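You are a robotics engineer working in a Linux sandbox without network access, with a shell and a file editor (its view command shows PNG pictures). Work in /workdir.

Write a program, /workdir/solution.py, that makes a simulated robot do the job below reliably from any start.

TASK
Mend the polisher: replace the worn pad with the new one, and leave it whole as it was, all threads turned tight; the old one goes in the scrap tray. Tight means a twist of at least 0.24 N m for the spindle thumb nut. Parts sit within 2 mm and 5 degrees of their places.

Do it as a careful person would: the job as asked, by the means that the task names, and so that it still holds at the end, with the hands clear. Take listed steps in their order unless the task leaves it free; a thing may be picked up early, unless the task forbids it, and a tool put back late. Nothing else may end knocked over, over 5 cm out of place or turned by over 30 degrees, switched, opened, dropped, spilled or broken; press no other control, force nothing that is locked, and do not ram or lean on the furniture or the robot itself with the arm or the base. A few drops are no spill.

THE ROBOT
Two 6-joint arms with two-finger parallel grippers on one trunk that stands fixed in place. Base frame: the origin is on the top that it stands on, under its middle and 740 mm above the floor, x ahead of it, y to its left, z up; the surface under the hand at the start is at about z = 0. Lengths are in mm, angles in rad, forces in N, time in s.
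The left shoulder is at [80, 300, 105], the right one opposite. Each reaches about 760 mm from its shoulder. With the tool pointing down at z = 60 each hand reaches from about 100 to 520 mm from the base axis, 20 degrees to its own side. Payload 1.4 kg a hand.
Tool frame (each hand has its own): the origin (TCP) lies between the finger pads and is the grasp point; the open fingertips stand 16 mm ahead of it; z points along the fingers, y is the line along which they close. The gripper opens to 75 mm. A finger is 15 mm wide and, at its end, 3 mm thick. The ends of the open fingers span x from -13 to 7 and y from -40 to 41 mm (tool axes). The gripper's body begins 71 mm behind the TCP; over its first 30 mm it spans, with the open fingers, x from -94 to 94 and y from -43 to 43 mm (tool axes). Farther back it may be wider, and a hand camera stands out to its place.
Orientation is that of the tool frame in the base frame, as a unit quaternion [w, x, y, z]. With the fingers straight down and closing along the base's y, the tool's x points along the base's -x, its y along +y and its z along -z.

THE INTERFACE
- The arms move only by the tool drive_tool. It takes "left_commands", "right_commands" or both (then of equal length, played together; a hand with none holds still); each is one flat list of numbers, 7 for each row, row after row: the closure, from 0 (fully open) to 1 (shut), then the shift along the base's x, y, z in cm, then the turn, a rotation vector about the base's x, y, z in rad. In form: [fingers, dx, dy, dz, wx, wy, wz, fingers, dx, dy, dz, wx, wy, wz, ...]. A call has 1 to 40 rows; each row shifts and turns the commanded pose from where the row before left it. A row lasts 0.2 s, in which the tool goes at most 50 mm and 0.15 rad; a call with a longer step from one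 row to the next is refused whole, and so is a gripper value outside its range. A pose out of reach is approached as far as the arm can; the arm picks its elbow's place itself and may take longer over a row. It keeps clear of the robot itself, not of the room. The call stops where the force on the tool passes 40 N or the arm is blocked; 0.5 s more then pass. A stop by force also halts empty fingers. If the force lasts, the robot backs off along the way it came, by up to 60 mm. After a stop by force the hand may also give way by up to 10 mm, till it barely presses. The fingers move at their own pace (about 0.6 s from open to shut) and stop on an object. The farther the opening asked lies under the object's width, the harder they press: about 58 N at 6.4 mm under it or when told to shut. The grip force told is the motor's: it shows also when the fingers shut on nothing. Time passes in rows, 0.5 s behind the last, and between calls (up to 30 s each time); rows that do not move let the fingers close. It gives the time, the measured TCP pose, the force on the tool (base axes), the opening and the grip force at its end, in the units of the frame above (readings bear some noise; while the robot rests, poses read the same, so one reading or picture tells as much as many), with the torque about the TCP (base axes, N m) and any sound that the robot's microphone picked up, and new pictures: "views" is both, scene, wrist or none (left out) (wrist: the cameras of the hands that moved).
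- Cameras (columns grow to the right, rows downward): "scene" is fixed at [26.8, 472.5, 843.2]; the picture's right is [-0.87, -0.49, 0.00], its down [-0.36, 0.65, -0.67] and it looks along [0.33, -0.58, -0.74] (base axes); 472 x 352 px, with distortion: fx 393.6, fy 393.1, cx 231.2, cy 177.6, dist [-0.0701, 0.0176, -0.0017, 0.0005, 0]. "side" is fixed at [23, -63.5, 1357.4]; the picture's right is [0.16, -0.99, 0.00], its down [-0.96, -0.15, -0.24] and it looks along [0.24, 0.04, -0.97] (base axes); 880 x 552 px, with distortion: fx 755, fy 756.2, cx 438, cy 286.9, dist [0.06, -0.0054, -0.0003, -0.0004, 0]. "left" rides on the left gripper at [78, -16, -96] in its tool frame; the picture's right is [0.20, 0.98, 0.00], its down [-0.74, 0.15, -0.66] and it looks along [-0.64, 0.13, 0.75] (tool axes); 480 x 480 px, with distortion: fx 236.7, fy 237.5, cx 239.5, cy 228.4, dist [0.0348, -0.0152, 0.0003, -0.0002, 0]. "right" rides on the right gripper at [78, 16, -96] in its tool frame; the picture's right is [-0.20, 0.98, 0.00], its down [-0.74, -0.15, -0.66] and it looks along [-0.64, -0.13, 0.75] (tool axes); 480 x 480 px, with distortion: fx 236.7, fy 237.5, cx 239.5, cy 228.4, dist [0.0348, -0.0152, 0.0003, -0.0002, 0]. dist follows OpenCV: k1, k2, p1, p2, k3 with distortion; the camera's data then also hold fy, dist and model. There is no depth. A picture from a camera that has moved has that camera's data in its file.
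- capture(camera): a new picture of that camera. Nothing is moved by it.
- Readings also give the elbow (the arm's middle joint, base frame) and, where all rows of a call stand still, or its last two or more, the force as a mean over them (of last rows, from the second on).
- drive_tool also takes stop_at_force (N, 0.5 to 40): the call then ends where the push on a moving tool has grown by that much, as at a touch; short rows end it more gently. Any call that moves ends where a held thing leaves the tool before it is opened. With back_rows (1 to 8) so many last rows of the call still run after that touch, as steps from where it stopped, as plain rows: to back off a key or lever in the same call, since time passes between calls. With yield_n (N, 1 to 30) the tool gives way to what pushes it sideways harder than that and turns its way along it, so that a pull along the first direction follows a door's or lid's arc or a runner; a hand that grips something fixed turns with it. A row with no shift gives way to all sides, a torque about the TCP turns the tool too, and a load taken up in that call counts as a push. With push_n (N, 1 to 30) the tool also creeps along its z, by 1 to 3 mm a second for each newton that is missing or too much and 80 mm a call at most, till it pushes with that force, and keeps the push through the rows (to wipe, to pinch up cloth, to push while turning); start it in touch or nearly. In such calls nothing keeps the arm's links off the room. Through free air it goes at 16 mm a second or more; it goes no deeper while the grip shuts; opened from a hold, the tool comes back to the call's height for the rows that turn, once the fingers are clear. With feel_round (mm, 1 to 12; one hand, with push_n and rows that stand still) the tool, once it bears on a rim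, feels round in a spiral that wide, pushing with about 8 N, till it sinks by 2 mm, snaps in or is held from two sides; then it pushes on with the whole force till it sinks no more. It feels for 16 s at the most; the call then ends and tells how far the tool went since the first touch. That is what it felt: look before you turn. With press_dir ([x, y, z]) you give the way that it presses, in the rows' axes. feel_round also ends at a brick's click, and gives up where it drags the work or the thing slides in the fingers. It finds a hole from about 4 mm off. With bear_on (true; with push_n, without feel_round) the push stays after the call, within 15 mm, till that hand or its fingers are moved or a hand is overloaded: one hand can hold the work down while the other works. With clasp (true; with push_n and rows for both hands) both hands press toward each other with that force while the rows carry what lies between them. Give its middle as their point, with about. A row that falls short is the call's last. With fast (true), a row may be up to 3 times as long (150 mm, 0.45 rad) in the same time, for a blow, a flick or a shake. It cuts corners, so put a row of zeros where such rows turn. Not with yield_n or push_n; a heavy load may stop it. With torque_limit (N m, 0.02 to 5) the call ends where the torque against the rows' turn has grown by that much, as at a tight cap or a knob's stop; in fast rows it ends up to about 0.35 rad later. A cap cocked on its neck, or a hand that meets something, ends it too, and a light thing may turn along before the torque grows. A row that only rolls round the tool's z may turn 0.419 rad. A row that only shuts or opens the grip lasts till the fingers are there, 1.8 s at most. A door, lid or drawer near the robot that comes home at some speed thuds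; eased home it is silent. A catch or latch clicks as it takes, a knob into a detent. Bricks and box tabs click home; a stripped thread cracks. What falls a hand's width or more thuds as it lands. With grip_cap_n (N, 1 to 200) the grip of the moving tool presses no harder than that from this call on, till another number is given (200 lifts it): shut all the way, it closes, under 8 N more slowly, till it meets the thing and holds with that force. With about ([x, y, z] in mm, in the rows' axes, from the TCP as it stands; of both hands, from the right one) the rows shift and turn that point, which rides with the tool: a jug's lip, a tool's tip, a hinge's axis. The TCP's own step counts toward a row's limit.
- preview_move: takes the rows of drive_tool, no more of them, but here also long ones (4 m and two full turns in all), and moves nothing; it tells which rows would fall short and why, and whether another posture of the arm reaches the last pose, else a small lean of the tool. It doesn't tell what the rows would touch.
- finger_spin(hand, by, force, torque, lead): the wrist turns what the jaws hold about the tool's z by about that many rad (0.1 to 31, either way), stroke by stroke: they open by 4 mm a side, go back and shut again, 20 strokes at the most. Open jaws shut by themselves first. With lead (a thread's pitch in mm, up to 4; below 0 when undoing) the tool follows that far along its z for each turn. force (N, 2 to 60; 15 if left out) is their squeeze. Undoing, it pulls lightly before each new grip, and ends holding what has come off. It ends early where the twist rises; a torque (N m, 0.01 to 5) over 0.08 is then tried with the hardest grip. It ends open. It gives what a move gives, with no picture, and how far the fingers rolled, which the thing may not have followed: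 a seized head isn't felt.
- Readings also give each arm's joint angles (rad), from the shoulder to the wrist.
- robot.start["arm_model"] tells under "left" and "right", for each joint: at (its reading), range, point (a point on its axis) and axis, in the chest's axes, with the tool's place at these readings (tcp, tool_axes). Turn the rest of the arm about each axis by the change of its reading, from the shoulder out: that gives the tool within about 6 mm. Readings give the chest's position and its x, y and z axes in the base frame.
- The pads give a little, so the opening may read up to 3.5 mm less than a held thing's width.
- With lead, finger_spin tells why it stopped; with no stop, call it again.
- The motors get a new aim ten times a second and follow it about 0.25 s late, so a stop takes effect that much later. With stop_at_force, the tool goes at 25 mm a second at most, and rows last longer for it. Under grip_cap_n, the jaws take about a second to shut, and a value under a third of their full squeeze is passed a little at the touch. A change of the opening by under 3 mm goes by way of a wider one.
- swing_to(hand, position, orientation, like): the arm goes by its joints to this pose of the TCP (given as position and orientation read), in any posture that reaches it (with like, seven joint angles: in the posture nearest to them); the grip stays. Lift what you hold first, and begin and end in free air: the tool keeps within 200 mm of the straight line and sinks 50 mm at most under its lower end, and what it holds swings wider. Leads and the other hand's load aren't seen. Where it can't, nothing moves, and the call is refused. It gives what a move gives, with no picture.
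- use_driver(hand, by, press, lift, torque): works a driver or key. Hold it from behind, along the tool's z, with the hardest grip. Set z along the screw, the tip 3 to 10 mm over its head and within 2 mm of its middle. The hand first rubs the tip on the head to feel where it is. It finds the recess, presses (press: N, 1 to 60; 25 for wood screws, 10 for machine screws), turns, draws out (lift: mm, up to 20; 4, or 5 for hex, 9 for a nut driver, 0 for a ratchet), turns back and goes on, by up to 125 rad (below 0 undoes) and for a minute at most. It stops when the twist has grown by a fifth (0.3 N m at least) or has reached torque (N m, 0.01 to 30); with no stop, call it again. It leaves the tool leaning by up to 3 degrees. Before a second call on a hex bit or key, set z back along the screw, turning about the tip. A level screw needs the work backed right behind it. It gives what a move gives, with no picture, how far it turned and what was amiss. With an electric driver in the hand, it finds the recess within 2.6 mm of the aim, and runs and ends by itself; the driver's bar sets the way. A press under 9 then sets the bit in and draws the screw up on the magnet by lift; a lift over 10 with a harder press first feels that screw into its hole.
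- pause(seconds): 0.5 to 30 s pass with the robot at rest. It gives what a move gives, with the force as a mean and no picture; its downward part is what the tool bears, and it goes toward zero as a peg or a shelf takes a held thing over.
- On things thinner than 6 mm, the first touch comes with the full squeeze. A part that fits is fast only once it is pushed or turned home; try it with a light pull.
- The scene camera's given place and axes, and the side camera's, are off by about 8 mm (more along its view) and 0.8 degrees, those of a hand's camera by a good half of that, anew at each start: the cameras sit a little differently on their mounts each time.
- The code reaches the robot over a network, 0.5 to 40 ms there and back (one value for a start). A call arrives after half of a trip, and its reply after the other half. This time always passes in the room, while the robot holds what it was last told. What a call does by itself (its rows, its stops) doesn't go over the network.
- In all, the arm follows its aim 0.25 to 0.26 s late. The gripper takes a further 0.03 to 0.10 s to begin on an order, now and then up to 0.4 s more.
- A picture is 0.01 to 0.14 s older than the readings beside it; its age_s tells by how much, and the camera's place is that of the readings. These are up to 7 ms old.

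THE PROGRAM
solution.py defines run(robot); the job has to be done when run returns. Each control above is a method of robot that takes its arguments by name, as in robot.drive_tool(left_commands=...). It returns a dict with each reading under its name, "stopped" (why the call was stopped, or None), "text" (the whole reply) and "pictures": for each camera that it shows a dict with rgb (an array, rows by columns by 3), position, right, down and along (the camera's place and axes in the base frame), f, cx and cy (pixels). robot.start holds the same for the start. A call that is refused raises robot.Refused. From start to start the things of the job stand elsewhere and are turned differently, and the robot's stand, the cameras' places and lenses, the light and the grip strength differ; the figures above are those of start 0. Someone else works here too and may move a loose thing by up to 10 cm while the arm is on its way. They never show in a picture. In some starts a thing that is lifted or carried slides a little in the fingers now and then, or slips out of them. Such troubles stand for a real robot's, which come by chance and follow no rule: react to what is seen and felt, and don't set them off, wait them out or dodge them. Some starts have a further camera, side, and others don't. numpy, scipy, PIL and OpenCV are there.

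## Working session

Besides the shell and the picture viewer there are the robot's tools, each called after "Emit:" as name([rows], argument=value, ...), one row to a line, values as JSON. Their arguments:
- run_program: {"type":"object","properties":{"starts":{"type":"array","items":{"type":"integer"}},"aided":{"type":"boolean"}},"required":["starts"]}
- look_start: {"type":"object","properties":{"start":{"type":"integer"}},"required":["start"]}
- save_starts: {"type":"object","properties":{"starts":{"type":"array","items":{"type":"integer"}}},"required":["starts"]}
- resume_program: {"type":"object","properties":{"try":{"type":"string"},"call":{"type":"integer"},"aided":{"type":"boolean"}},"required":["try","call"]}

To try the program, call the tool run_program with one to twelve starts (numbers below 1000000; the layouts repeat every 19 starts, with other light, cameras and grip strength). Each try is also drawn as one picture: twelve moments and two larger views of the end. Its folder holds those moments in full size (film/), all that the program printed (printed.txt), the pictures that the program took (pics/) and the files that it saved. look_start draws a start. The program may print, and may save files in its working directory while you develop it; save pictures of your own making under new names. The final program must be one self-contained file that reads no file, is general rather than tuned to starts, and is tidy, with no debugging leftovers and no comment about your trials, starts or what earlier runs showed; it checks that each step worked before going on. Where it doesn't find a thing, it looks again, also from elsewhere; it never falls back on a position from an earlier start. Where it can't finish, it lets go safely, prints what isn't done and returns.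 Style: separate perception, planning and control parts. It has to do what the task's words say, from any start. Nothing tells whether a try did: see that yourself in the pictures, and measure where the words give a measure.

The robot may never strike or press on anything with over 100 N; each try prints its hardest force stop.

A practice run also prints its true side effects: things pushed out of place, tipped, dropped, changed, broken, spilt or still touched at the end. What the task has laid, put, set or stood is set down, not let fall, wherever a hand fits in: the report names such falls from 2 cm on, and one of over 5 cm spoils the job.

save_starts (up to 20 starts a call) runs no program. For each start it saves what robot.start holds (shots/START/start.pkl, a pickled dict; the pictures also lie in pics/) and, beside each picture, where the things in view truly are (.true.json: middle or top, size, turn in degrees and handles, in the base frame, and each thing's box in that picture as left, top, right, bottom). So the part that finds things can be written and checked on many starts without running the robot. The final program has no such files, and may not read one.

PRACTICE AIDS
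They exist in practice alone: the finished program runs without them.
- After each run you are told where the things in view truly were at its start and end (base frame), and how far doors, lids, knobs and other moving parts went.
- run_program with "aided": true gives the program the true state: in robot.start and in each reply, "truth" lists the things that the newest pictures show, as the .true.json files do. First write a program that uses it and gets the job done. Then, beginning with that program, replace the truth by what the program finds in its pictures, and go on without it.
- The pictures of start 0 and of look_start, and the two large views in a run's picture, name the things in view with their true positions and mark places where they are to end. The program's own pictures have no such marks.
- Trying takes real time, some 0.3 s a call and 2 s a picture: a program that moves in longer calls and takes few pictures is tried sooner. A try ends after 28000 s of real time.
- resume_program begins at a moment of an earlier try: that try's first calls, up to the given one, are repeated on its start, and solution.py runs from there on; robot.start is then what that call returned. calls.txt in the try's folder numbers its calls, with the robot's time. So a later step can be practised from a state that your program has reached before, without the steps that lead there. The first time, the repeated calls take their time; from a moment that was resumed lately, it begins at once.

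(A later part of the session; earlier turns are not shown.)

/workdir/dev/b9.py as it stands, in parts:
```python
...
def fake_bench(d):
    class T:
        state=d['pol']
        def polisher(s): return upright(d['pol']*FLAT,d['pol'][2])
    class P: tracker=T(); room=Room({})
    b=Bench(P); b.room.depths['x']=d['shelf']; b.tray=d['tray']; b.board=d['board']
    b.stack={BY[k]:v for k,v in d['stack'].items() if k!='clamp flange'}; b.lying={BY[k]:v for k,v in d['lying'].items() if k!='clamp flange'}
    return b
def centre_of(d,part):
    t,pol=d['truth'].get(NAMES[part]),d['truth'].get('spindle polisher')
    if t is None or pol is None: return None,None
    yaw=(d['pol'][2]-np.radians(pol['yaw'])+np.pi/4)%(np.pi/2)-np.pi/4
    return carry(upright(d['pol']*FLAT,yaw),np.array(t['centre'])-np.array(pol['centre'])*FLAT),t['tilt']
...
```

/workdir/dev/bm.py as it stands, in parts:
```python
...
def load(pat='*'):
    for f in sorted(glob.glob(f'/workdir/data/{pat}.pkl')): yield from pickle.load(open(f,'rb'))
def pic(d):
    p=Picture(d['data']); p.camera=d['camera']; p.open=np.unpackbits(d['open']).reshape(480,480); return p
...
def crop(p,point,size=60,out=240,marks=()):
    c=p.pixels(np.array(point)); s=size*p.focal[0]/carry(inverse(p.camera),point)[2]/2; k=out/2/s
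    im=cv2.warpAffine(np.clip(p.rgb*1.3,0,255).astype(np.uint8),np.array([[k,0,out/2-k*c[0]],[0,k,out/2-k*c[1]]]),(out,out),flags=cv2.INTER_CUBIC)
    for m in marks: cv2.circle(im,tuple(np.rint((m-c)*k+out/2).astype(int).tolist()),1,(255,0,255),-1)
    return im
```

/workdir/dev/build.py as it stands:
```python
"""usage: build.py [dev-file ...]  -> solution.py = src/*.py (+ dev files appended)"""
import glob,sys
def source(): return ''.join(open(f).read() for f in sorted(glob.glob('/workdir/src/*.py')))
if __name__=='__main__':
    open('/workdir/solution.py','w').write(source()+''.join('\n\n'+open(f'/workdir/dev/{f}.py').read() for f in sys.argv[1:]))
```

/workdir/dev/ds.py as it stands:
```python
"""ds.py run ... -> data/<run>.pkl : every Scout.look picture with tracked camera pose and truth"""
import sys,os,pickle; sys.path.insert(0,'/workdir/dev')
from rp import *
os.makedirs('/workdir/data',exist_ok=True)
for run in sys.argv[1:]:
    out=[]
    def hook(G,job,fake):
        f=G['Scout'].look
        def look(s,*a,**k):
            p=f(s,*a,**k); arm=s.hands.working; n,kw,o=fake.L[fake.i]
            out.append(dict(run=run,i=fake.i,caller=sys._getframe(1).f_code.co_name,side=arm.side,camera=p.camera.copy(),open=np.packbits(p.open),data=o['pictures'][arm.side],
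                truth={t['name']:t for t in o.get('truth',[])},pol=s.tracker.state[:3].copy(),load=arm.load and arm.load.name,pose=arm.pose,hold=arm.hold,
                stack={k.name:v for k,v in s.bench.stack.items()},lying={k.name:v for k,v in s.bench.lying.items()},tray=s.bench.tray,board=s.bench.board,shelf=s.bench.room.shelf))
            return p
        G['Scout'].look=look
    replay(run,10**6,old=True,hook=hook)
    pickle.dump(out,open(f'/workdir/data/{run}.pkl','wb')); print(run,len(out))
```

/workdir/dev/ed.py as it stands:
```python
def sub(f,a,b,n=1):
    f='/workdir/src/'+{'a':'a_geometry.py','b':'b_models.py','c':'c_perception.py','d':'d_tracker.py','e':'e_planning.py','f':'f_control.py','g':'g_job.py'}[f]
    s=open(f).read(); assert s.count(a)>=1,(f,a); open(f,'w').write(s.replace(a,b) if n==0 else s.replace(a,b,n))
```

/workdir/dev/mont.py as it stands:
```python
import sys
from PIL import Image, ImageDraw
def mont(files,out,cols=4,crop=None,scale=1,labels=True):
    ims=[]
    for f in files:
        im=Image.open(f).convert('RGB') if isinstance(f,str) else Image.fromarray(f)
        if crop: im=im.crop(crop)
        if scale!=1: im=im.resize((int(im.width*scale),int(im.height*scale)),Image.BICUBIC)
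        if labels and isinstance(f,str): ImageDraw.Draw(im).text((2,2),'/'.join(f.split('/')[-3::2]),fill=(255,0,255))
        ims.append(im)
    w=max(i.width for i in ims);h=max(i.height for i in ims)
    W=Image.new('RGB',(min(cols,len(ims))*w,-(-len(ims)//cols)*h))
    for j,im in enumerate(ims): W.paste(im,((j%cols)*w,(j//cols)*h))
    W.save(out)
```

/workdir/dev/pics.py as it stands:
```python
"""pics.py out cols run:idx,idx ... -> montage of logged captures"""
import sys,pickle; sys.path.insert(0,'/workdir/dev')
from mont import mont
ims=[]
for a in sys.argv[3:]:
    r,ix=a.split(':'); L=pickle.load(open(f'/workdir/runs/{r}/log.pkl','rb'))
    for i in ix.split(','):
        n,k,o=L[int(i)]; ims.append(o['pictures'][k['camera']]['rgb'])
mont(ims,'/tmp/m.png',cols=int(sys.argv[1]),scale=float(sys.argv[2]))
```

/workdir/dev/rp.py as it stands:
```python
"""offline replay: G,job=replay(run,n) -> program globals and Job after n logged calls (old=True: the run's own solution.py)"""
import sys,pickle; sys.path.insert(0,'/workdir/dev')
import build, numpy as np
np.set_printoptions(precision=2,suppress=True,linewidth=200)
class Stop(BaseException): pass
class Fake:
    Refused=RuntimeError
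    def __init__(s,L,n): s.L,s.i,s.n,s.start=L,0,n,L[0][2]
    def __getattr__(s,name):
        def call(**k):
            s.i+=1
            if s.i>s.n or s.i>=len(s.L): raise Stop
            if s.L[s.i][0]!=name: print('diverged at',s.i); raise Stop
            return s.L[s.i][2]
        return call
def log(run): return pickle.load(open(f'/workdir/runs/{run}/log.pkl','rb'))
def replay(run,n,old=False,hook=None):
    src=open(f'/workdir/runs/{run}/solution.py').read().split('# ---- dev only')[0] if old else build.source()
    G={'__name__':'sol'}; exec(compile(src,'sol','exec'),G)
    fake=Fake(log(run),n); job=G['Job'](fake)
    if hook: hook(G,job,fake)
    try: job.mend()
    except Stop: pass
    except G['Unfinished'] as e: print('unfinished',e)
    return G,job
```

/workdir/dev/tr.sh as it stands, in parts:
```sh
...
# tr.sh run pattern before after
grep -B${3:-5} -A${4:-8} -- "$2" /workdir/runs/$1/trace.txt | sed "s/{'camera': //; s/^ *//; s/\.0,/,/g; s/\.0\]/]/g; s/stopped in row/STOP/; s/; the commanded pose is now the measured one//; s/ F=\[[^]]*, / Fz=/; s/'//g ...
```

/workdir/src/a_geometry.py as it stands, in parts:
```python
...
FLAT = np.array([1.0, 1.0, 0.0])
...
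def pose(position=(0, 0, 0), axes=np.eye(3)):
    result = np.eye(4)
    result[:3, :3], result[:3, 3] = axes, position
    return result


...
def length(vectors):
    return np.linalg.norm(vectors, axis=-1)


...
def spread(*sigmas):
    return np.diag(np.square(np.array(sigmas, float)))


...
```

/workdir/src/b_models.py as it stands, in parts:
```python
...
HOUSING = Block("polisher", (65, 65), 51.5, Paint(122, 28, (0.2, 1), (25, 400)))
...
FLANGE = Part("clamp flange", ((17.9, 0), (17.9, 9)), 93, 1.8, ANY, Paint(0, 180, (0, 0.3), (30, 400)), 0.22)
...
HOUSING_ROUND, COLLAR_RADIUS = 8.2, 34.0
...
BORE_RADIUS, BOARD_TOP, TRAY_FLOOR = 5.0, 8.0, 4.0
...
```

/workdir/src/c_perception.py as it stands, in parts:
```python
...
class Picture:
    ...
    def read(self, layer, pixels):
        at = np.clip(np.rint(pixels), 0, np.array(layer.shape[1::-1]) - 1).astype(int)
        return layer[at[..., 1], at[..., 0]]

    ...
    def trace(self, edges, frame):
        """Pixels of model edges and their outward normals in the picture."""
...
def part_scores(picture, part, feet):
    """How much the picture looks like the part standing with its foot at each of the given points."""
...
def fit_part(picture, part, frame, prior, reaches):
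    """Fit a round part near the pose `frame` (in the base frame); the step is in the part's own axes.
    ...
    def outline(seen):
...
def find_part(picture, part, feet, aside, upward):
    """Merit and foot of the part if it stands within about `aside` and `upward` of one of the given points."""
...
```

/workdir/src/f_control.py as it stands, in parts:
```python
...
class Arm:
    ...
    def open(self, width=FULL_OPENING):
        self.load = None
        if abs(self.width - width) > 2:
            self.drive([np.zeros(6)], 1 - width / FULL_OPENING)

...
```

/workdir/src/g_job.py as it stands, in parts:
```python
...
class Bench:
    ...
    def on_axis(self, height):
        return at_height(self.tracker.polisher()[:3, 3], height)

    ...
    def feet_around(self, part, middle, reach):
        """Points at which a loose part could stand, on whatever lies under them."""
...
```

```bash
cd /workdir; f(){ sed "s/{'camera': //; s/^ *//; s/\.0,/,/g; s/\.0\]/]/g; s/stopped in row/STOP/; s/; the commanded pose is now the measured one//; s/ F=\[[^]]*, / Fz=/; s/'//g"; }; n=$(grep -n '!!' runs/016_start6/trace.txt | sed -n 2p | cut -d: -f1); sed -n "$((n-42)),$((n+12))p" runs/016_start6/trace.txt | f | cut -c1-200
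```

```text
settle [253.8 -30.4 143.1] -> None miss [-0.  -0.   0.  -0.4  0.  -0. ]
#137 capture right} [(w pad, [255, -23, 131], 1), (lange, [163, -37, 5], 0), (b nut, [135, 2, 7], 0), (n pad, [352, 165, 17], 0)]
observe  right  -> True share 1.00 moved [-0.2 -0.  -0.1  0.   0.1  0.1] pol [254.8 -29.6]
check_load  -> None moved [ 0.1  0.1 -0.2 -0.3  0.4  0. ] foot-axis [ -0.4   0.1 120. ]
#138 t=247.1 r n=4 c=1.00 d=[  0.   0. -12.] w=-0.00 p=[247.5, -17.5, 131.1] Fz=1.2] Mz=-0.05 W=50.5 
press_down 12.01 -> -0.71 low 107.3
#139 t=249.5 r n=9 c=1.00 d=[  0.1   0.1 -43.3] w=0.00 p=[246.9, -16.8, 93] Fz=5.1] Mz=0.01 W=50.5 
press_down 43.29 -> 4.53 low 69.2
#140 t=250.4 r n=2 c=1.00 d=[-0.  -0.   2.5] w=-0.00 p=[247, -16.9, 93.1] Fz=3] Mz=-0.01 W=50.5 
press_down -2.53 -> 2.11 low 69.3
#141 t=251.3 r n=1 c=0.01 d=[0. 0. 0.] w=0.00 p=[247.5, -16.7, 93.1] Fz=1.8] Mz=-0.01 W=74.6 
#142 t=252.5 r n=3 c=0.01 d=[-0.1 -0.1 55.5] w=0.00 p=[247.2, -17.9, 145.1] Fz=-1.8] Mz=-0.05 W=74.6 
#143 capture right} [(w pad, [255, -23, 81], 0), (lange, [163, -37, 5], 0), (b nut, [135, 2, 7], 0), (n pad, [352, 165, 17], 0)]
observe  right  -> True share 1.00 moved [ 0.5  0.   0.2  0.1 -0.1  0. ] pol [254.8 -29.5]
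on_spindle new pad  -> True share 0.97 z 69.3
== pick clamp flange
pick clamp flange [160.  -42.3  -0.9]  -> <right c14.8 tilt0.60 0.6> 
pick clamp flange [160.  -42.3  -0.9]  8.82 -> None 
#144 t=256.1 r n=1 c=0.23 d=[0. 0. 0.] w=0.00 p=[247.2, -17.6, 145.3] Fz=0] Mz=0.03 W=57.8 
#145 t=257.9 r n=6 c=0.23 d=[-104.7  -18.6    3. ] w=-0.33 p=[143.1, -35.5, 148.2] Fz=2.9] Mz=0.07 W=57.8  nut 7.0/-68.0
#146 capture right} [(w pad, [255, -23, 81], 0), (lange, [163, -37, 5], 0), (b nut, [135, 2, 7], 0), (n pad, [352, 165, 17], 0)]
observe  right  -> True share 1.00 moved [-1.4 -2.6 -3.2 -1.   0.2  0.3] pol [254.6 -29.7]
sight clamp flange  [160.  -42.3  -0.9] 125 -> 0.40 [161.3 -42.9   0.1] 
== pick clamp flange
pick clamp flange [161.3 -42.9   0.1]  -> <right c14.3 tilt0.45 0.4> 
pick clamp flange [161.3 -42.9   0.1]  8.35 -> None 
#147 t=262.2 r n=4 c=0.23 d=[5.1 5.  3.4] w=-0.21 p=[148.6, -30.6, 152] Fz=0.8] Mz=-0.01 W=57.8  nut 7.0/-68.0
#148 capture right} [(w pad, [255, -23, 81], 0), (lange, [163, -37, 5], 0), (b nut, [135, 2, 7], 0), (n pad, [352, 165, 17], 0)]
observe  right  -> True share 1.00 moved [-1.9  0.4 -0.1 -0.   0.2  0.4] pol [255.  -29.4]
sight clamp flange  [161.3 -42.9   0.1] 125 -> 0.66 [162.  -42.1  -0.5] 
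#149 t=264.7 r n=8 c=0.23 d=[   1.4    0.3 -113.7] w=-0.01 p=[146.1, -24.4, 48.5] Fz=6.7] Mz=-0.06 W=57.8 
!! settle Mishap(something is in the way of the right hand)
== recover 
#150 t=266.1 r n=4 c=0.23 d=[ -0.2  -0.8 110.6] w=-0.00 p=[148.9, -31, 147.2] Fz=-3] Mz=-0.05 W=57.8 
== pick clamp flange
pick clamp flange [162.  -42.1  -0.5]  -> <right c14.4 tilt0.45 0.4> 
pick clamp flange [162.  -42.1  -0.5]  8.39 -> None 
#151 t=269.5 r n=2 c=0.23 d=[-0.6 -0.6  2.9] w=0.01 p=[148.2, -31.3, 149.3] Fz=-1.5] Mz=0.01 W=57.8 
#152 capture right} [(w pad, [255, -23, 81], 0), (lange, [163, -37, 5], 0), (b nut, [135, 2, 7], 0), (n pad, [352, 165, 17], 0)]
observe  right  -> True share 1.00 moved [-0.8 -0.7 -0.9 -0.3  0.1  0.2] pol [255.1 -29.3]
sight clamp flange  [162.  -42.1  -0.5] 125 -> 0.62 [161.4 -42.4   0. ] 
#153 t=272.1 r n=8 c=0.23 d=[   0.7    1.1 -110.3] w=-0.00 p=[146.9, -25.5, 49.7] Fz=5.3] Mz=-0.11 W=57.8 
!! settle Mishap(something is in the way of the right hand)
== recover 
#154 t=273.4 r n=4 c=0.23 d=[ -0.2  -0.9 110.1] w=-0.00 p=[148.3, -31.6, 150] Fz=-0.9] Mz=0.06 W=57.8 
== pick clamp flange
pick clamp flange [161.4 -42.4   0. ]  -> <right c14.3 tilt0.45 0.4> 
pick clamp flange [161.4 -42.4   0. ]  8.31 -> None 
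#155 t=276.5 r n=2 c=0.23 d=[-0.3  0.   0.5] w=0.00 p=[147.6, -31.8, 150.6] Fz=-0.7] Mz=0.04 W=57.8 
#156 capture right} [(w pad, [255, -23, 81], 0), (lange, [163, -37, 5], 0), (b nut, [135, 2, 7], 0), (n pad, [352, 165, 17], 0)]
observe  right  -> True share 1.00 moved [-0.3 -0.3 -0.4 -0.1  0.1  0.1] pol [255.1 -29.3]
sight clamp flange  [161.4 -42.4   0. ] 125 -> 0.57 [161.5 -42.4  -0.1] 
#157 t=279.0 r n=8 c=0.23 d=[   1.2    1.5 -111.8] w=0.00 p=[146.9, -24.4, 50.5] Fz=6.5] Mz=-0.12 W=57.8 
!! settle Mishap(something is in the way of the right hand)
== recover 
```

```bash
cd /workdir; grep -n "capture" runs/016_start0/trace.txt | sed -n '/#100 /,$p' | head -5 | cut -c1-60; grep -n "capture" runs/016_start5/trace.txt | sed -n '/#179 /,$p' | head -8 | cut -c1-60;  grep -n "capture" runs/016_start11/trace.txt | sed -n '/#239 /,$p' | head -8 | cut -c1-60; grep "capture" runs/016_start1/trace.txt | tail -4 | cut -c1-60; python - <<'E'
import sys; sys.path.insert(0,'dev')
import rp
for r,a,b in (('016_start0',99,108),('016_start5',177,190),('016_start11',239,250),('016_start1',169,178),('016_start6',146,153)):
    L=rp.log(r); print(r,[(i,L[i][1]['camera']) for i in range(a,min(b,len(L))) if L[i][0]=='capture'])
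E
```

```text
420:      #239 capture {'camera': 'side'} [('w pad', [182.0,
429:      #244 capture {'camera': 'left'} [('w pad', [182.0,
434:      #246 capture {'camera': 'left'} [('w pad', [182.0,
439:      #248 capture {'camera': 'left'} [('w pad', [182.0,
444:      #250 capture {'camera': 'left'} [('w pad', [182.0,
449:      #252 capture {'camera': 'left'} [('w pad', [182.0,
454:      #254 capture {'camera': 'left'} [('w pad', [182.0,
459:      #256 capture {'camera': 'left'} [('w pad', [182.0,
      #163 capture {'camera': 'right'} [('w pad', [171.0, 16
      #170 capture {'camera': 'scene'} [('w pad', [171.0, 17
      #171 capture {'camera': 'side'} [('w pad', [171.0, 17.
      #176 capture {'camera': 'left'} [('w pad', [171.0, 17.
016_start0 [(99, 'side'), (103, 'left'), (105, 'left'), (107, 'left')]
016_start5 [(177, 'side'), (181, 'right'), (185, 'left'), (188, 'right')]
016_start11 [(239, 'side'), (244, 'left'), (246, 'left'), (248, 'left')]
016_start1 [(170, 'scene'), (171, 'side'), (176, 'left')]
016_start6 [(146, 'right'), (148, 'right'), (152, 'right')]
```

```bash
cd /workdir; python dev/pics.py 3 1.0 016_start0:103 016_start5:181,185 016_start11:244 016_start1:176 016_start6:152
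```

```text
(no output)
```

View /tmp/m.png

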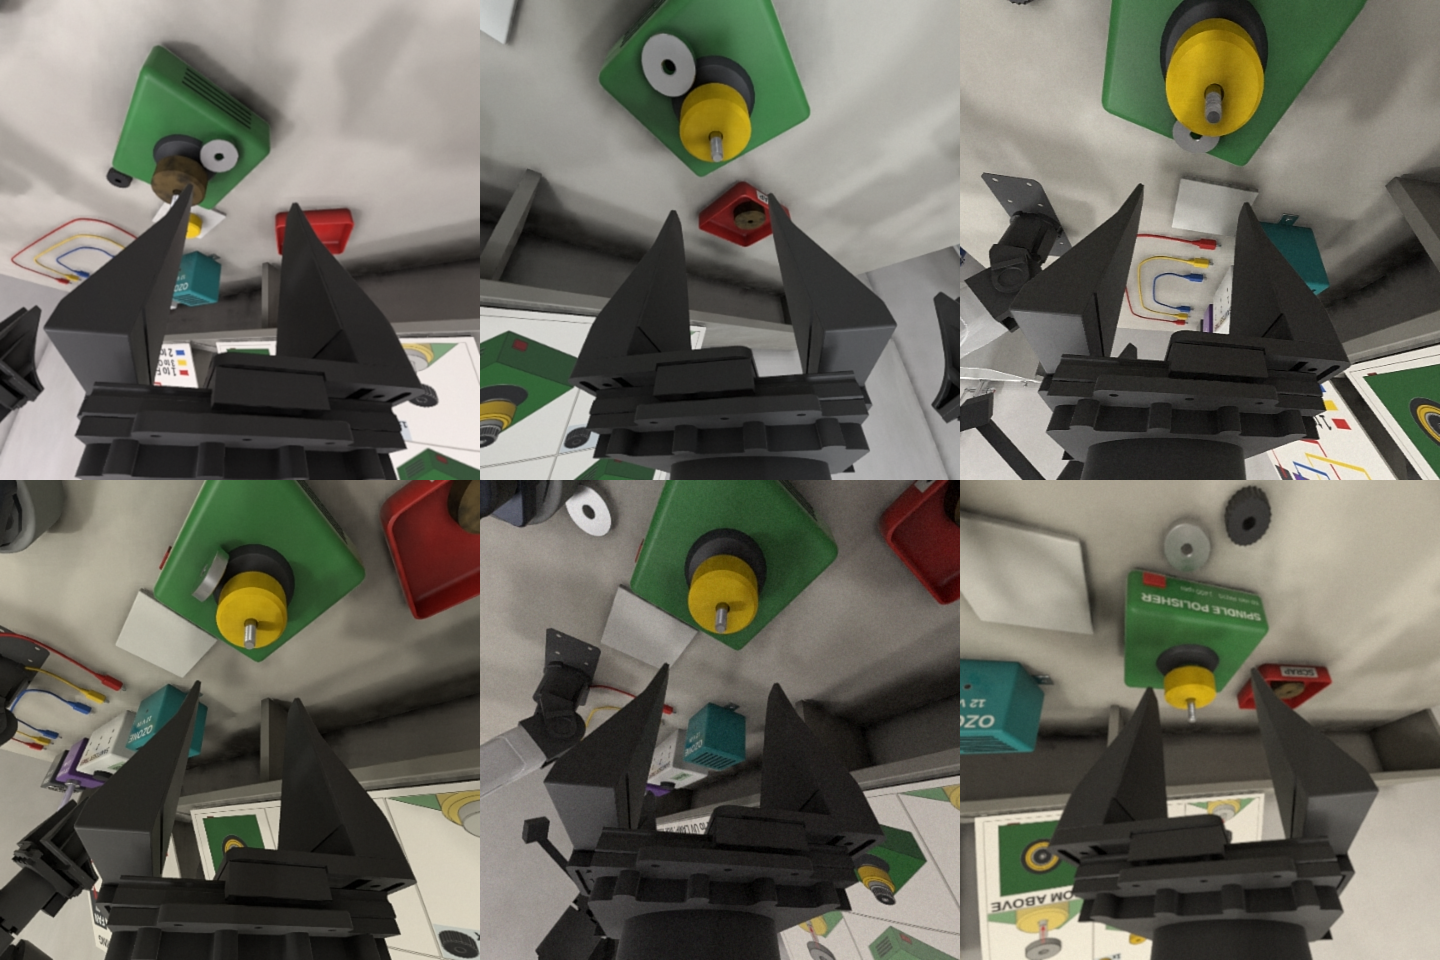

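```bash
cd /workdir; python - <<'E'
import sys,glob,os,pickle,numpy as np
np.set_printoptions(precision=0,suppress=True,linewidth=200)
for d in sorted(glob.glob('runs/01[1-6]_start*')):
    if not os.path.exists(d+'/trace.txt'): continue
    T=open(d+'/trace.txt').read().split('\n')
    for i,l in enumerate(T):
        if '!!' in l and 'Slip' in l and not any('DROP' in x for x in T[max(0,i-4):i]):
            prev=[x for x in T[:i] if x.strip().startswith('#') and ' t=' in x][-1]
            step=[x for x in T[:i] if x.startswith('==')][-1]
            nxt=[x for x in T[i:] if 'sight ' in x and 'None' not in x][:1]
            pol=[x for x in T[:i] if ' pol ' in x][-1].split(' pol ')[1]
            print(d[5:],step,'|',prev.strip()[:95],'|',nxt[0].split('->')[1] if nxt else '','pol',pol)
E
grep -c DROP runs/016_start*/trace.txt | tr '\n' ' '; grep -c "Slip" runs/016_start*/trace.txt | tr '\n' ' '
```

```text
runs/016_start0/trace.txt:1 runs/016_start1/trace.txt:3 runs/016_start10/trace.txt:7 runs/016_start11/trace.txt:4 runs/016_start2/trace.txt:7 runs/016_start3/trace.txt:1 runs/016_start4/trace.txt:3 runs/016_start5/trace.txt:2 runs/016_start6/trace.txt:1 runs/016_start7/trace.txt:7 runs/016_start8/trace.txt:7 runs/016_start9/trace.txt:7 runs/016_start0/trace.txt:0 runs/016_start1/trace.txt:0 runs/016_start10/trace.txt:0 runs/016_start11/trace.txt:0 runs/016_start2/trace.txt:0 runs/016_start3/trace.txt:0 runs/016_start4/trace.txt:0 runs/016_start5/trace.txt:0 runs/016_start6/trace.txt:0 runs/016_start7/trace.txt:0 runs/016_start8/trace.txt:0 runs/016_start9/trace.txt:0 
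```

```bash
cd /workdir; cat > dev/slips.py <<'E'
import sys,glob,os
for d in sorted(sum((glob.glob(f'/workdir/runs/{p}_start*') for p in sys.argv[1:]),[])):
    if not os.path.exists(d+'/trace.txt'): continue
    T=open(d+'/trace.txt').read().split('\n')
    for i,l in enumerate(T):
        if l.startswith('== recover') and not any('DROP' in x for x in T[max(0,i-4):i]) and not (T[i-1].startswith('!!') and 'lip' not in T[i-1]):
            prev=[x for x in T[:i] if x.strip().startswith('#') and ' t=' in x][-1]
            step=[x for x in T[:i] if x.startswith('==')][-1]
            nxt=[x for x in T[i:] if 'sight ' in x and 'None' not in x][:1]
            pol=[x for x in T[:i] if ' pol ' in x][-1].split(' pol ')[1]
            print(d[14:],step,'|',prev.strip()[:90],'|',nxt[0].split('->')[1] if nxt else '','pol',pol)
E
python dev/slips.py 011 012 013 014 015 016
```

```text
012_start14 == withdraw | #98 t=182.9 l n=7 c=1.00 d=[ 17.1 137.6   3.1] w=0.70 p=[196.6, 116.6, 148.9] F=[-3.4, 4.2 |  0.87 [209.4 114.3  -0.7]  pol [177.5 -19.5]
012_start14 == withdraw | #161 t=268.7 l n=5 c=1.00 d=[  0.2  -0.2 114.1] w=-0.00 p=[202.8, 119.8, 142.2] F=[1.5, -1 |  0.86 [207.1 116.3  -1. ]  pol [178.2 -19.7]
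012_start5 == pick clamp flange | #160 t=263.6 r n=5 c=1.00 d=[  0.3   0.4 112.8] w=0.00 p=[199.7, -137.5, 52.4] F=[-2.6, -2 |  0.93 [ 195.7 -139.5   -0.6]  pol [286.2 -16.2]
012_start5 == pick clamp flange | #175 t=282.1 r n=5 c=1.00 d=[  0.5   0.6 112.6] w=-0.00 p=[198.7, -140.2, 141.5] F=[0.3, 0 |  0.86 [ 192.1 -139.6   -0.6]  pol [286.8 -15.8]
012_start7 == pick clamp flange | #99 t=177.3 r n=6 c=1.00 d=[-117.9   95.2    3.6] w=0.57 p=[174.3, -61.8, 146.7] F=[0.8, 0 |  0.79 [236.5 -79.8  51.4]  pol [ 294.  -139.1]
013_start38 == withdraw | #177 t=286.6 l n=5 c=1.00 d=[  0.8  -0.6 113.4] w=-0.00 p=[168.1, 179.5, 142.6] F=[0.6, -0 |  0.81 [177.7 167.8  -0.8]  pol [225.9  31.5]
014_start101 == withdraw | #155 t=265.9 l n=5 c=1.00 d=[  0.   -0.  114.2] w=0.00 p=[235.0, 116.0, 144.0] F=[-0.4, -0 |  0.90 [245.2 122.8  -0.3]  pol [258.1 -31.3]
015_start2 == withdraw | #225 t=354.8 l n=5 c=1.00 d=[ -0.1   0.2 126.6] w=-0.00 p=[131.0, 21.3, 143.2] F=[-0.1, 1. |  0.71 [143.5  -5.9  -1.2]  pol [313.8 -21.7]
015_start9 == withdraw | #174 t=286.9 l n=5 c=1.00 d=[  0.7  -0.6 128.7] w=-0.00 p=[240.7, 100.4, 144.4] F=[1.8, 0. |  0.50 [195.  109.7  -0.3]  pol [237.8  -4.9]
016_start2 == pick clamp flange | #235 t=373.5 r n=4 c=1.00 d=[-0.4 -0.7 75.8] w=0.00 p=[241.0, -23.9, 146.7] F=[0.4, 0.7, 1 |  0.80 [167.5  -1.4  -1.2]  pol [314.4 -21.5]
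016_start5 == pick clamp flange | #108 t=196.6 r n=2 c=1.00 d=[-0.  -0.1 21. ] w=-0.00 p=[287.7, -15.7, 146.1] F=[-0.9, -0.1 |  0.91 [ 226.5 -113.9   -0.8]  pol [283.5 -18. ]
```

```bash
cd /workdir; cat dev/ds2.py; echo ------; cat dev/b9.py; echo ------; cat dev/bm.py; ls data | tr '\n' ' '; du -sh data runs; df -h /workdir | tail -1
```

```text
"""ds2.py run ... -> data/<run>.pkl : like ds.py, but replays the run's whole solution.py (with dev parts)"""
import sys,os,pickle; sys.path.insert(0,'/workdir/dev')
from rp import *
os.makedirs('/tmp/w',exist_ok=True); os.chdir('/tmp/w')
for run in sys.argv[1:]:
    out=[]; G={'__name__':'sol'}; exec(compile(open(f'/workdir/runs/{run}/solution.py').read(),'sol','exec'),G)
    fake=Fake(log(run),10**6); f=G['Scout'].look
    def look(s,*a,**k):
        p=f(s,*a,**k); arm=s.hands.working; n,kw,o=fake.L[fake.i]
        out.append(dict(run=run,i=fake.i,caller=sys._getframe(1).f_code.co_name,side=arm.side,camera=p.camera.copy(),open=np.packbits(p.open),data=o['pictures'][arm.side],
            truth={t['name']:t for t in o.get('truth',[])},pol=s.tracker.state[:3].copy(),load=arm.load and arm.load.name,pose=arm.pose,hold=arm.hold,
            stack={k.name:v for k,v in s.bench.stack.items()},lying={k.name:v for k,v in s.bench.lying.items()},tray=s.bench.tray,board=s.bench.board,shelf=s.bench.room.shelf,
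            last={k.name:v for k,v in s.bench.last_seen.items()}))
        return p
    G['Scout'].look=look
    try: G['run'](fake)
    except Stop: pass
    pickle.dump(out,open(f'/workdir/data/{run}.pkl','wb')); print(run,len(out))
------
"""tilted-part search on the picture set"""
import sys,time; sys.path.insert(0,'/workdir/dev')
from bm import *
def fake_bench(d):
    class T:
        state=d['pol']
        def polisher(s): return upright(d['pol']*FLAT,d['pol'][2])
    class P: tracker=T(); room=Room({})
    b=Bench(P); b.room.depths['x']=d['shelf']; b.tray=d['tray']; b.board=d['board']
    b.stack={BY[k]:v for k,v in d['stack'].items() if k!='clamp flange'}; b.lying={BY[k]:v for k,v in d['lying'].items() if k!='clamp flange'}
    return b
def centre_of(d,part):
    t,pol=d['truth'].get(NAMES[part]),d['truth'].get('spindle polisher')
    if t is None or pol is None: return None,None
    yaw=(d['pol'][2]-np.radians(pol['yaw'])+np.pi/4)%(np.pi/2)-np.pi/4
    return carry(upright(d['pol']*FLAT,yaw),np.array(t['centre'])-np.array(pol['centre'])*FLAT),t['tilt']
def leaning_scores(picture, part, middles, axes):
    eye=(picture.camera[:3,3]-middles)@axes
    rings=[middles[:,None]+(circle(16)*part.radius+UP*z*part.height/2)@axes.T for z in (1,-1)]
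    front,back=(picture.pixels(r) for r in rings)
    def edge(px):
        tangent=unit(np.roll(px,1,1)-np.roll(px,-1,1))@[1,1j]
        return -(picture.read(picture.grain,px)*np.conj(tangent)**2).real*picture.read(picture.open,px)
    near=eye@circle(16).T>part.radius
    return (edge(front).sum(1)+(edge(back)*near).sum(1))/(16+near.sum(1))*(unit(eye)[:,2]>0.2)
def fit_leaning(picture,part,frame):
    def outline(seen):
        e=eye_of(seen); rim=ring_edges(part.radius,part.height,ANY)
        return picture.visible(join([part_outline(part,e),ring_edges(BORE_RADIUS,part.height,ANY,count=16),select(rim,rim.outwards@unit(e*FLAT)>0.3)]),seen)
    seen=inverse(picture.camera)@frame
    fit=fit_outline(picture,outline,lambda s:seen@nudge(np.eye(4),s),spread(3,3,3,.2,.2,.001),np.zeros(6),(4,3,2,2))
    return frame@nudge(np.eye(4),fit.step),fit.share
def find_leaning(picture,part,supports,n=6):
    c=[]
    for tilt in (1.05,np.pi/2):
        mids=supports+UP*(part.radius*np.sin(tilt)+part.height/2*np.cos(tilt))
        mids=mids[picture.read(picture.open,picture.pixels(mids))>0]
        if not len(mids): continue
        for az in np.arange(24)*np.pi/12:
            axes=rotation(UP*az)@rotation([0,tilt,0]); s=leaning_scores(picture,part,mids,axes)
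            c.append((s.max(),pose(mids[s.argmax()]-axes[:,2]*part.height/2,axes)))
    out=[]
    for s,f in sorted(c,key=lambda x:-x[0])[:n]:
        F,share=fit_leaning(picture,part,f); out.append((s*share,s,share,F))
    return max(out,key=lambda x:x[0],default=(0,0,0,np.eye(4)))
def supports(b,part,mid,reach):
    top=max([NEW_PAD.seat]+[h+p.height for p,h in b.stack.items()])
    ring=grid(around(22,2),around(22,2),[0]); ring=ring[(length(ring)>8)&(length(ring)<22)]
    return np.vstack([b.feet_around(part,mid,reach),b.on_axis(top)+ring])
if __name__=='__main__':
  ims=[]
  for pat,i0 in (('015_start1',228),('015_start8',99),('015_start9',247),('015_start11',193)):
    for d in load(pat):
        if d['i']<i0: continue
        p=pic(d); b=fake_bench(d); c,tilt=centre_of(d,FLANGE); t0=time.time()
        m,s,sh,F=find_leaning(p,FLANGE,supports(b,FLANGE,d['last']['clamp flange'],160))
        mid=carry(F,UP*4.5)
        print(pat[4:],d['i'],f'{m:.2f} {s:.2f} {sh:.2f}',None if c is None else mid-c,round(np.degrees(np.arccos(F[2,2]))),round(np.degrees(bearing(F[:,2]))),'true',tilt,f'{time.time()-t0:.1f}s',flush=True)
        if c is not None:
            fr=inverse(p.camera)@F; ims.append(crop(p,c,70,130,p.project(carry(fr,part_outline(FLANGE,eye_of(fr)).points))[::2]))
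  mont(ims,'/tmp/m.png',cols=12,scale=1)
------
"""helpers for the picture data set"""
import sys,pickle,glob; sys.path.insert(0,'/workdir/dev')
import build; exec(build.source())
from mont import mont
np.set_printoptions(precision=1,suppress=True,linewidth=200)
NAMES={NUT:'spindle thumb nut',FLANGE:'clamp flange',WORN_PAD:'worn pad',NEW_PAD:'new pad'}
BY={p.name:p for p in NAMES}
def load(pat='*'):
    for f in sorted(glob.glob(f'/workdir/data/{pat}.pkl')): yield from pickle.load(open(f,'rb'))
def pic(d):
    p=Picture(d['data']); p.camera=d['camera']; p.open=np.unpackbits(d['open']).reshape(480,480); return p
def true_foot(d,part):
    t,pol=d['truth'].get(NAMES[part]),d['truth'].get('spindle polisher')
    if t is None or pol is None or t['tilt']>5: return None
    yaw=(d['pol'][2]-np.radians(pol['yaw'])+np.pi/4)%(np.pi/2)-np.pi/4
    return carry(upright(d['pol']*FLAT,yaw),np.array(t['centre'])-np.array(pol['centre'])*FLAT-UP*part.height/2)
def crop(p,point,size=60,out=240,marks=()):
    c=p.pixels(np.array(point)); s=size*p.focal[0]/carry(inverse(p.camera),point)[2]/2; k=out/2/s
    im=cv2.warpAffine(np.clip(p.rgb*1.3,0,255).astype(np.uint8),np.array([[k,0,out/2-k*c[0]],[0,k,out/2-k*c[1]]]),(out,out),flags=cv2.INTER_CUBIC)
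    for m in marks: cv2.circle(im,tuple(np.rint((m-c)*k+out/2).astype(int).tolist()),1,(255,0,255),-1)
    return im
011_start0.pkl 011_start1.pkl 011_start10.pkl 011_start11.pkl 011_start4.pkl 012_start12.pkl 012_start13.pkl 012_start14.pkl 012_start2.pkl 012_start3.pkl 012_start4.pkl 012_start5.pkl 012_start7.pkl 012_start8.pkl 015_start0.pkl 015_start1.pkl 015_start10.pkl 015_start11.pkl 015_start2.pkl 015_start3.pkl 015_start4.pkl 015_start5.pkl 015_start6.pkl 015_start7.pkl 015_start8.pkl 015_start9.pkl 825M	data
5.0G	runs
/dev/vda        252G  7.3G   74G   9% /
```

```bash
cd /workdir; sed -i 's/^for run in sys.argv\[1:\]:/for run in sys.argv[1:]:\n    run,_,n=run.partition(":")/; s/Fake(log(run),10\*\*6)/Fake(log(run),int(n or 10**6))/' dev/ds2.py; export OMP_NUM_THREADS=1 OPENBLAS_NUM_THREADS=1; (python dev/ds2.py 016_start0:135 016_start1 016_start2:330 016_start3 016_start4:300 016_start5:230 016_start6:160 > /tmp/d1.txt 2>&1 &) ; timeout 570 python dev/ds2.py 016_start7:300 016_start8:290 016_start9:360 016_start10:325 016_start11 2>&1 | grep -v Trying; cat /tmp/d1.txt | grep -v Trying
```

```text
cpu 59
016_start7 54
cpu 71
016_start8 57
cpu 122
016_start9 84
cpu 165
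016_start10 71
Giving up: the clamp flange is nowhere to be seen.
Not done: the clamp flange isn't on the spindle; the thumb nut isn't on the spindle; the nut hasn't been tightened.
cpu 109
016_start11 46
cpu 78
016_start0 23
Giving up: no hand can get at the clamp flange.
Not done: the clamp flange isn't on the spindle; the thumb nut isn't on the spindle; the nut hasn't been tightened.
cpu 35
016_start1 24
cpu 68
016_start2 51
Giving up: the clamp flange is nowhere to be seen.
Not done: the worn pad isn't in the scrap tray; the new pad isn't on the spindle; the clamp flange isn't on the spindle; the thumb nut isn't on the spindle; the nut hasn't been tightened.
cpu 50
016_start3 19
cpu 74
016_start4 50
cpu 62
016_start5 41
cpu 37
016_start6 23
```

```bash
cd /workdir; cat > dev/b10.py <<'E'
"""flange lying on the housing (flat or on the collar's rim): merit and error"""
import sys,time; sys.path.insert(0,'/workdir/dev')
from b9 import fake_bench,centre_of
from bm import *
ims=[];rows=[]
for d in load('01[56]_*'):
    if d['load'] or 'clamp flange' in d['stack']: continue
    c,tilt=centre_of(d,FLANGE)
    if c is None or not 54<c[2]<61: continue
    tilt=min(tilt,180-tilt)
    if tilt<3 and len(sys.argv)<2: continue
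    p=pic(d); b=fake_bench(d)
    m,foot=find_part(p,FLANGE,b.feet_around(FLANGE,c,40),5,1.5)
    feet=b.feet_around(FLANGE,c,6); s=part_scores(p,FLANGE,feet) if len(feet) else np.zeros(1)
    rows.append((m,s.max(),99 if foot is None else length((foot-c)[:2]),0 if foot is None else foot[2]-(c[2]-4.5)))
    im=crop(p,c,70,110); cv2.putText(im,f'{m:.2f} {s.max():.2f}',(2,12),0,.45,(255,255,255),1); cv2.putText(im,f'{rows[-1][2]:.1f} {rows[-1][3]:.1f}',(2,106),0,.45,(255,255,255),1); ims.append(im)
rows=np.array(rows); print(len(rows),'merit pct',np.percentile(rows[:,0],[10,25,50,75,90]).round(2).tolist(),'>.22',(rows[:,0]>.22).sum(),'>.42',(rows[:,0]>.42).sum(),'err',np.percentile(rows[rows[:,0]>.22,2],[50,90,100]))
mont(ims[:140],'/tmp/m.png',cols=14,scale=1)
E
python dev/b10.py
```

```text
198 merit pct [0.0, 0.0, 0.25, 0.34, 0.47] >.22 115 >.42 26 err [1.6 2.8 4.8]
```

View /tmp/m.png

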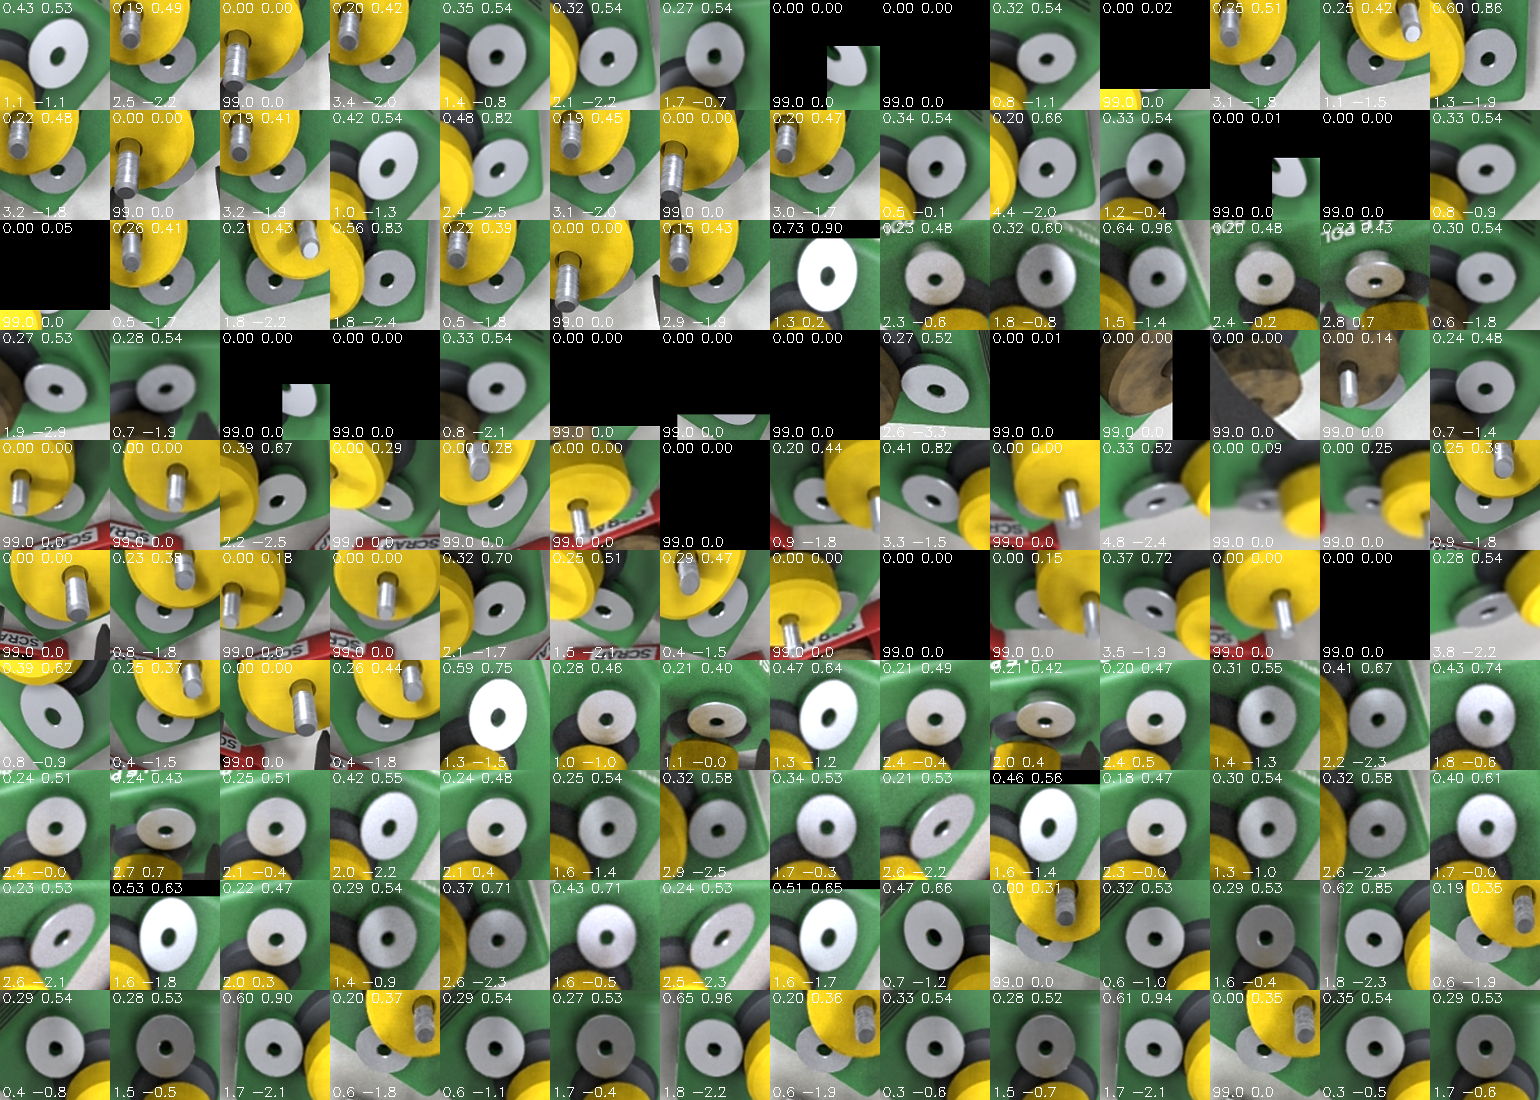

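```bash
cd /workdir; cat dev/ed.py; cp -r src /tmp/src_016; python - <<'E'
import sys; sys.path.insert(0,'dev')
from ed import sub
sub('c','''    """The nut is far darker than what it lies on; the flange is bluer, and has a dark bore and a faint outline."""''',
'''    """The nut is far darker than what it lies on; the flange has a dark bore and a faint outline, and is bluer than the table."""''')
sub('c','''    blue = np.median(face[..., 2] / face[..., 0], 1) / np.median(beside[..., 2] / beside[..., 0], 1)
    return ((0.4 + 0.6 * outline_scores) * np.interp(shade, (0.45, 0.6), (0, 1)) * np.interp(blue, (1, 1.035), (0.55, 1))
            * np.interp(face.max(2).min(1) / bore.max(2).mean(1), (1, 1.35), (0, 1)))''',
'''    blue = np.median(face[..., 2] / face[..., 0], 1) / np.median(beside[..., 2] / beside[..., 0], 1)
    tint = np.where(feet[:, 2] > BOARD_TOP, 1, np.interp(blue, (1, 1.035), (0.55, 1)))
    return ((0.4 + 0.6 * outline_scores) * np.interp(shade, (0.45, 0.6), (0, 1)) * tint
            * np.interp(face.max(2).min(1) / bore.max(2).mean(1), (1, 1.35), (0, 1)))''')
sub('c','''        frame, share = fit_part(picture, part, pose(foot), spread(aside, aside, upward, 0.015, 0.015, 0.001), (4, 3, 2, 2))
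''','''        tilt = 0.15 if foot[2] == ON_COLLAR else 0.015
        frame, share = fit_part(picture, part, pose(foot), spread(aside, aside, upward, tilt, tilt, 0.001), (4, 3, 2, 2))
''')
sub('b','''BORE_RADIUS, BOARD_TOP, TRAY_FLOOR = 5.0, 8.0, 4.0
''','''BORE_RADIUS, BOARD_TOP, TRAY_FLOOR = 5.0, 8.0, 4.0
ON_COLLAR = 54.0  # the foot of a part that lies aslant, with one side on the collar's rim
''')
sub('g','''        feet[overhang < 6, 2] = HOUSING.top
''','''        feet[overhang < 6, 2] = HOUSING.top
        feet[length(feet * FLAT - self.on_axis(0)) < COLLAR_RADIUS + part.radius - 1, 2] = ON_COLLAR
''')
E
python dev/b10.py
```

```text
def sub(f,a,b,n=1):
    f='/workdir/src/'+{'a':'a_geometry.py','b':'b_models.py','c':'c_perception.py','d':'d_tracker.py','e':'e_planning.py','f':'f_control.py','g':'g_job.py'}[f]
    s=open(f).read(); assert s.count(a)>=1,(f,a); open(f,'w').write(s.replace(a,b) if n==0 else s.replace(a,b,n))
198 merit pct [0.0, 0.0, 0.52, 0.78, 0.87] >.22 139 >.42 102 err [0.6 1.2 2.1]
```

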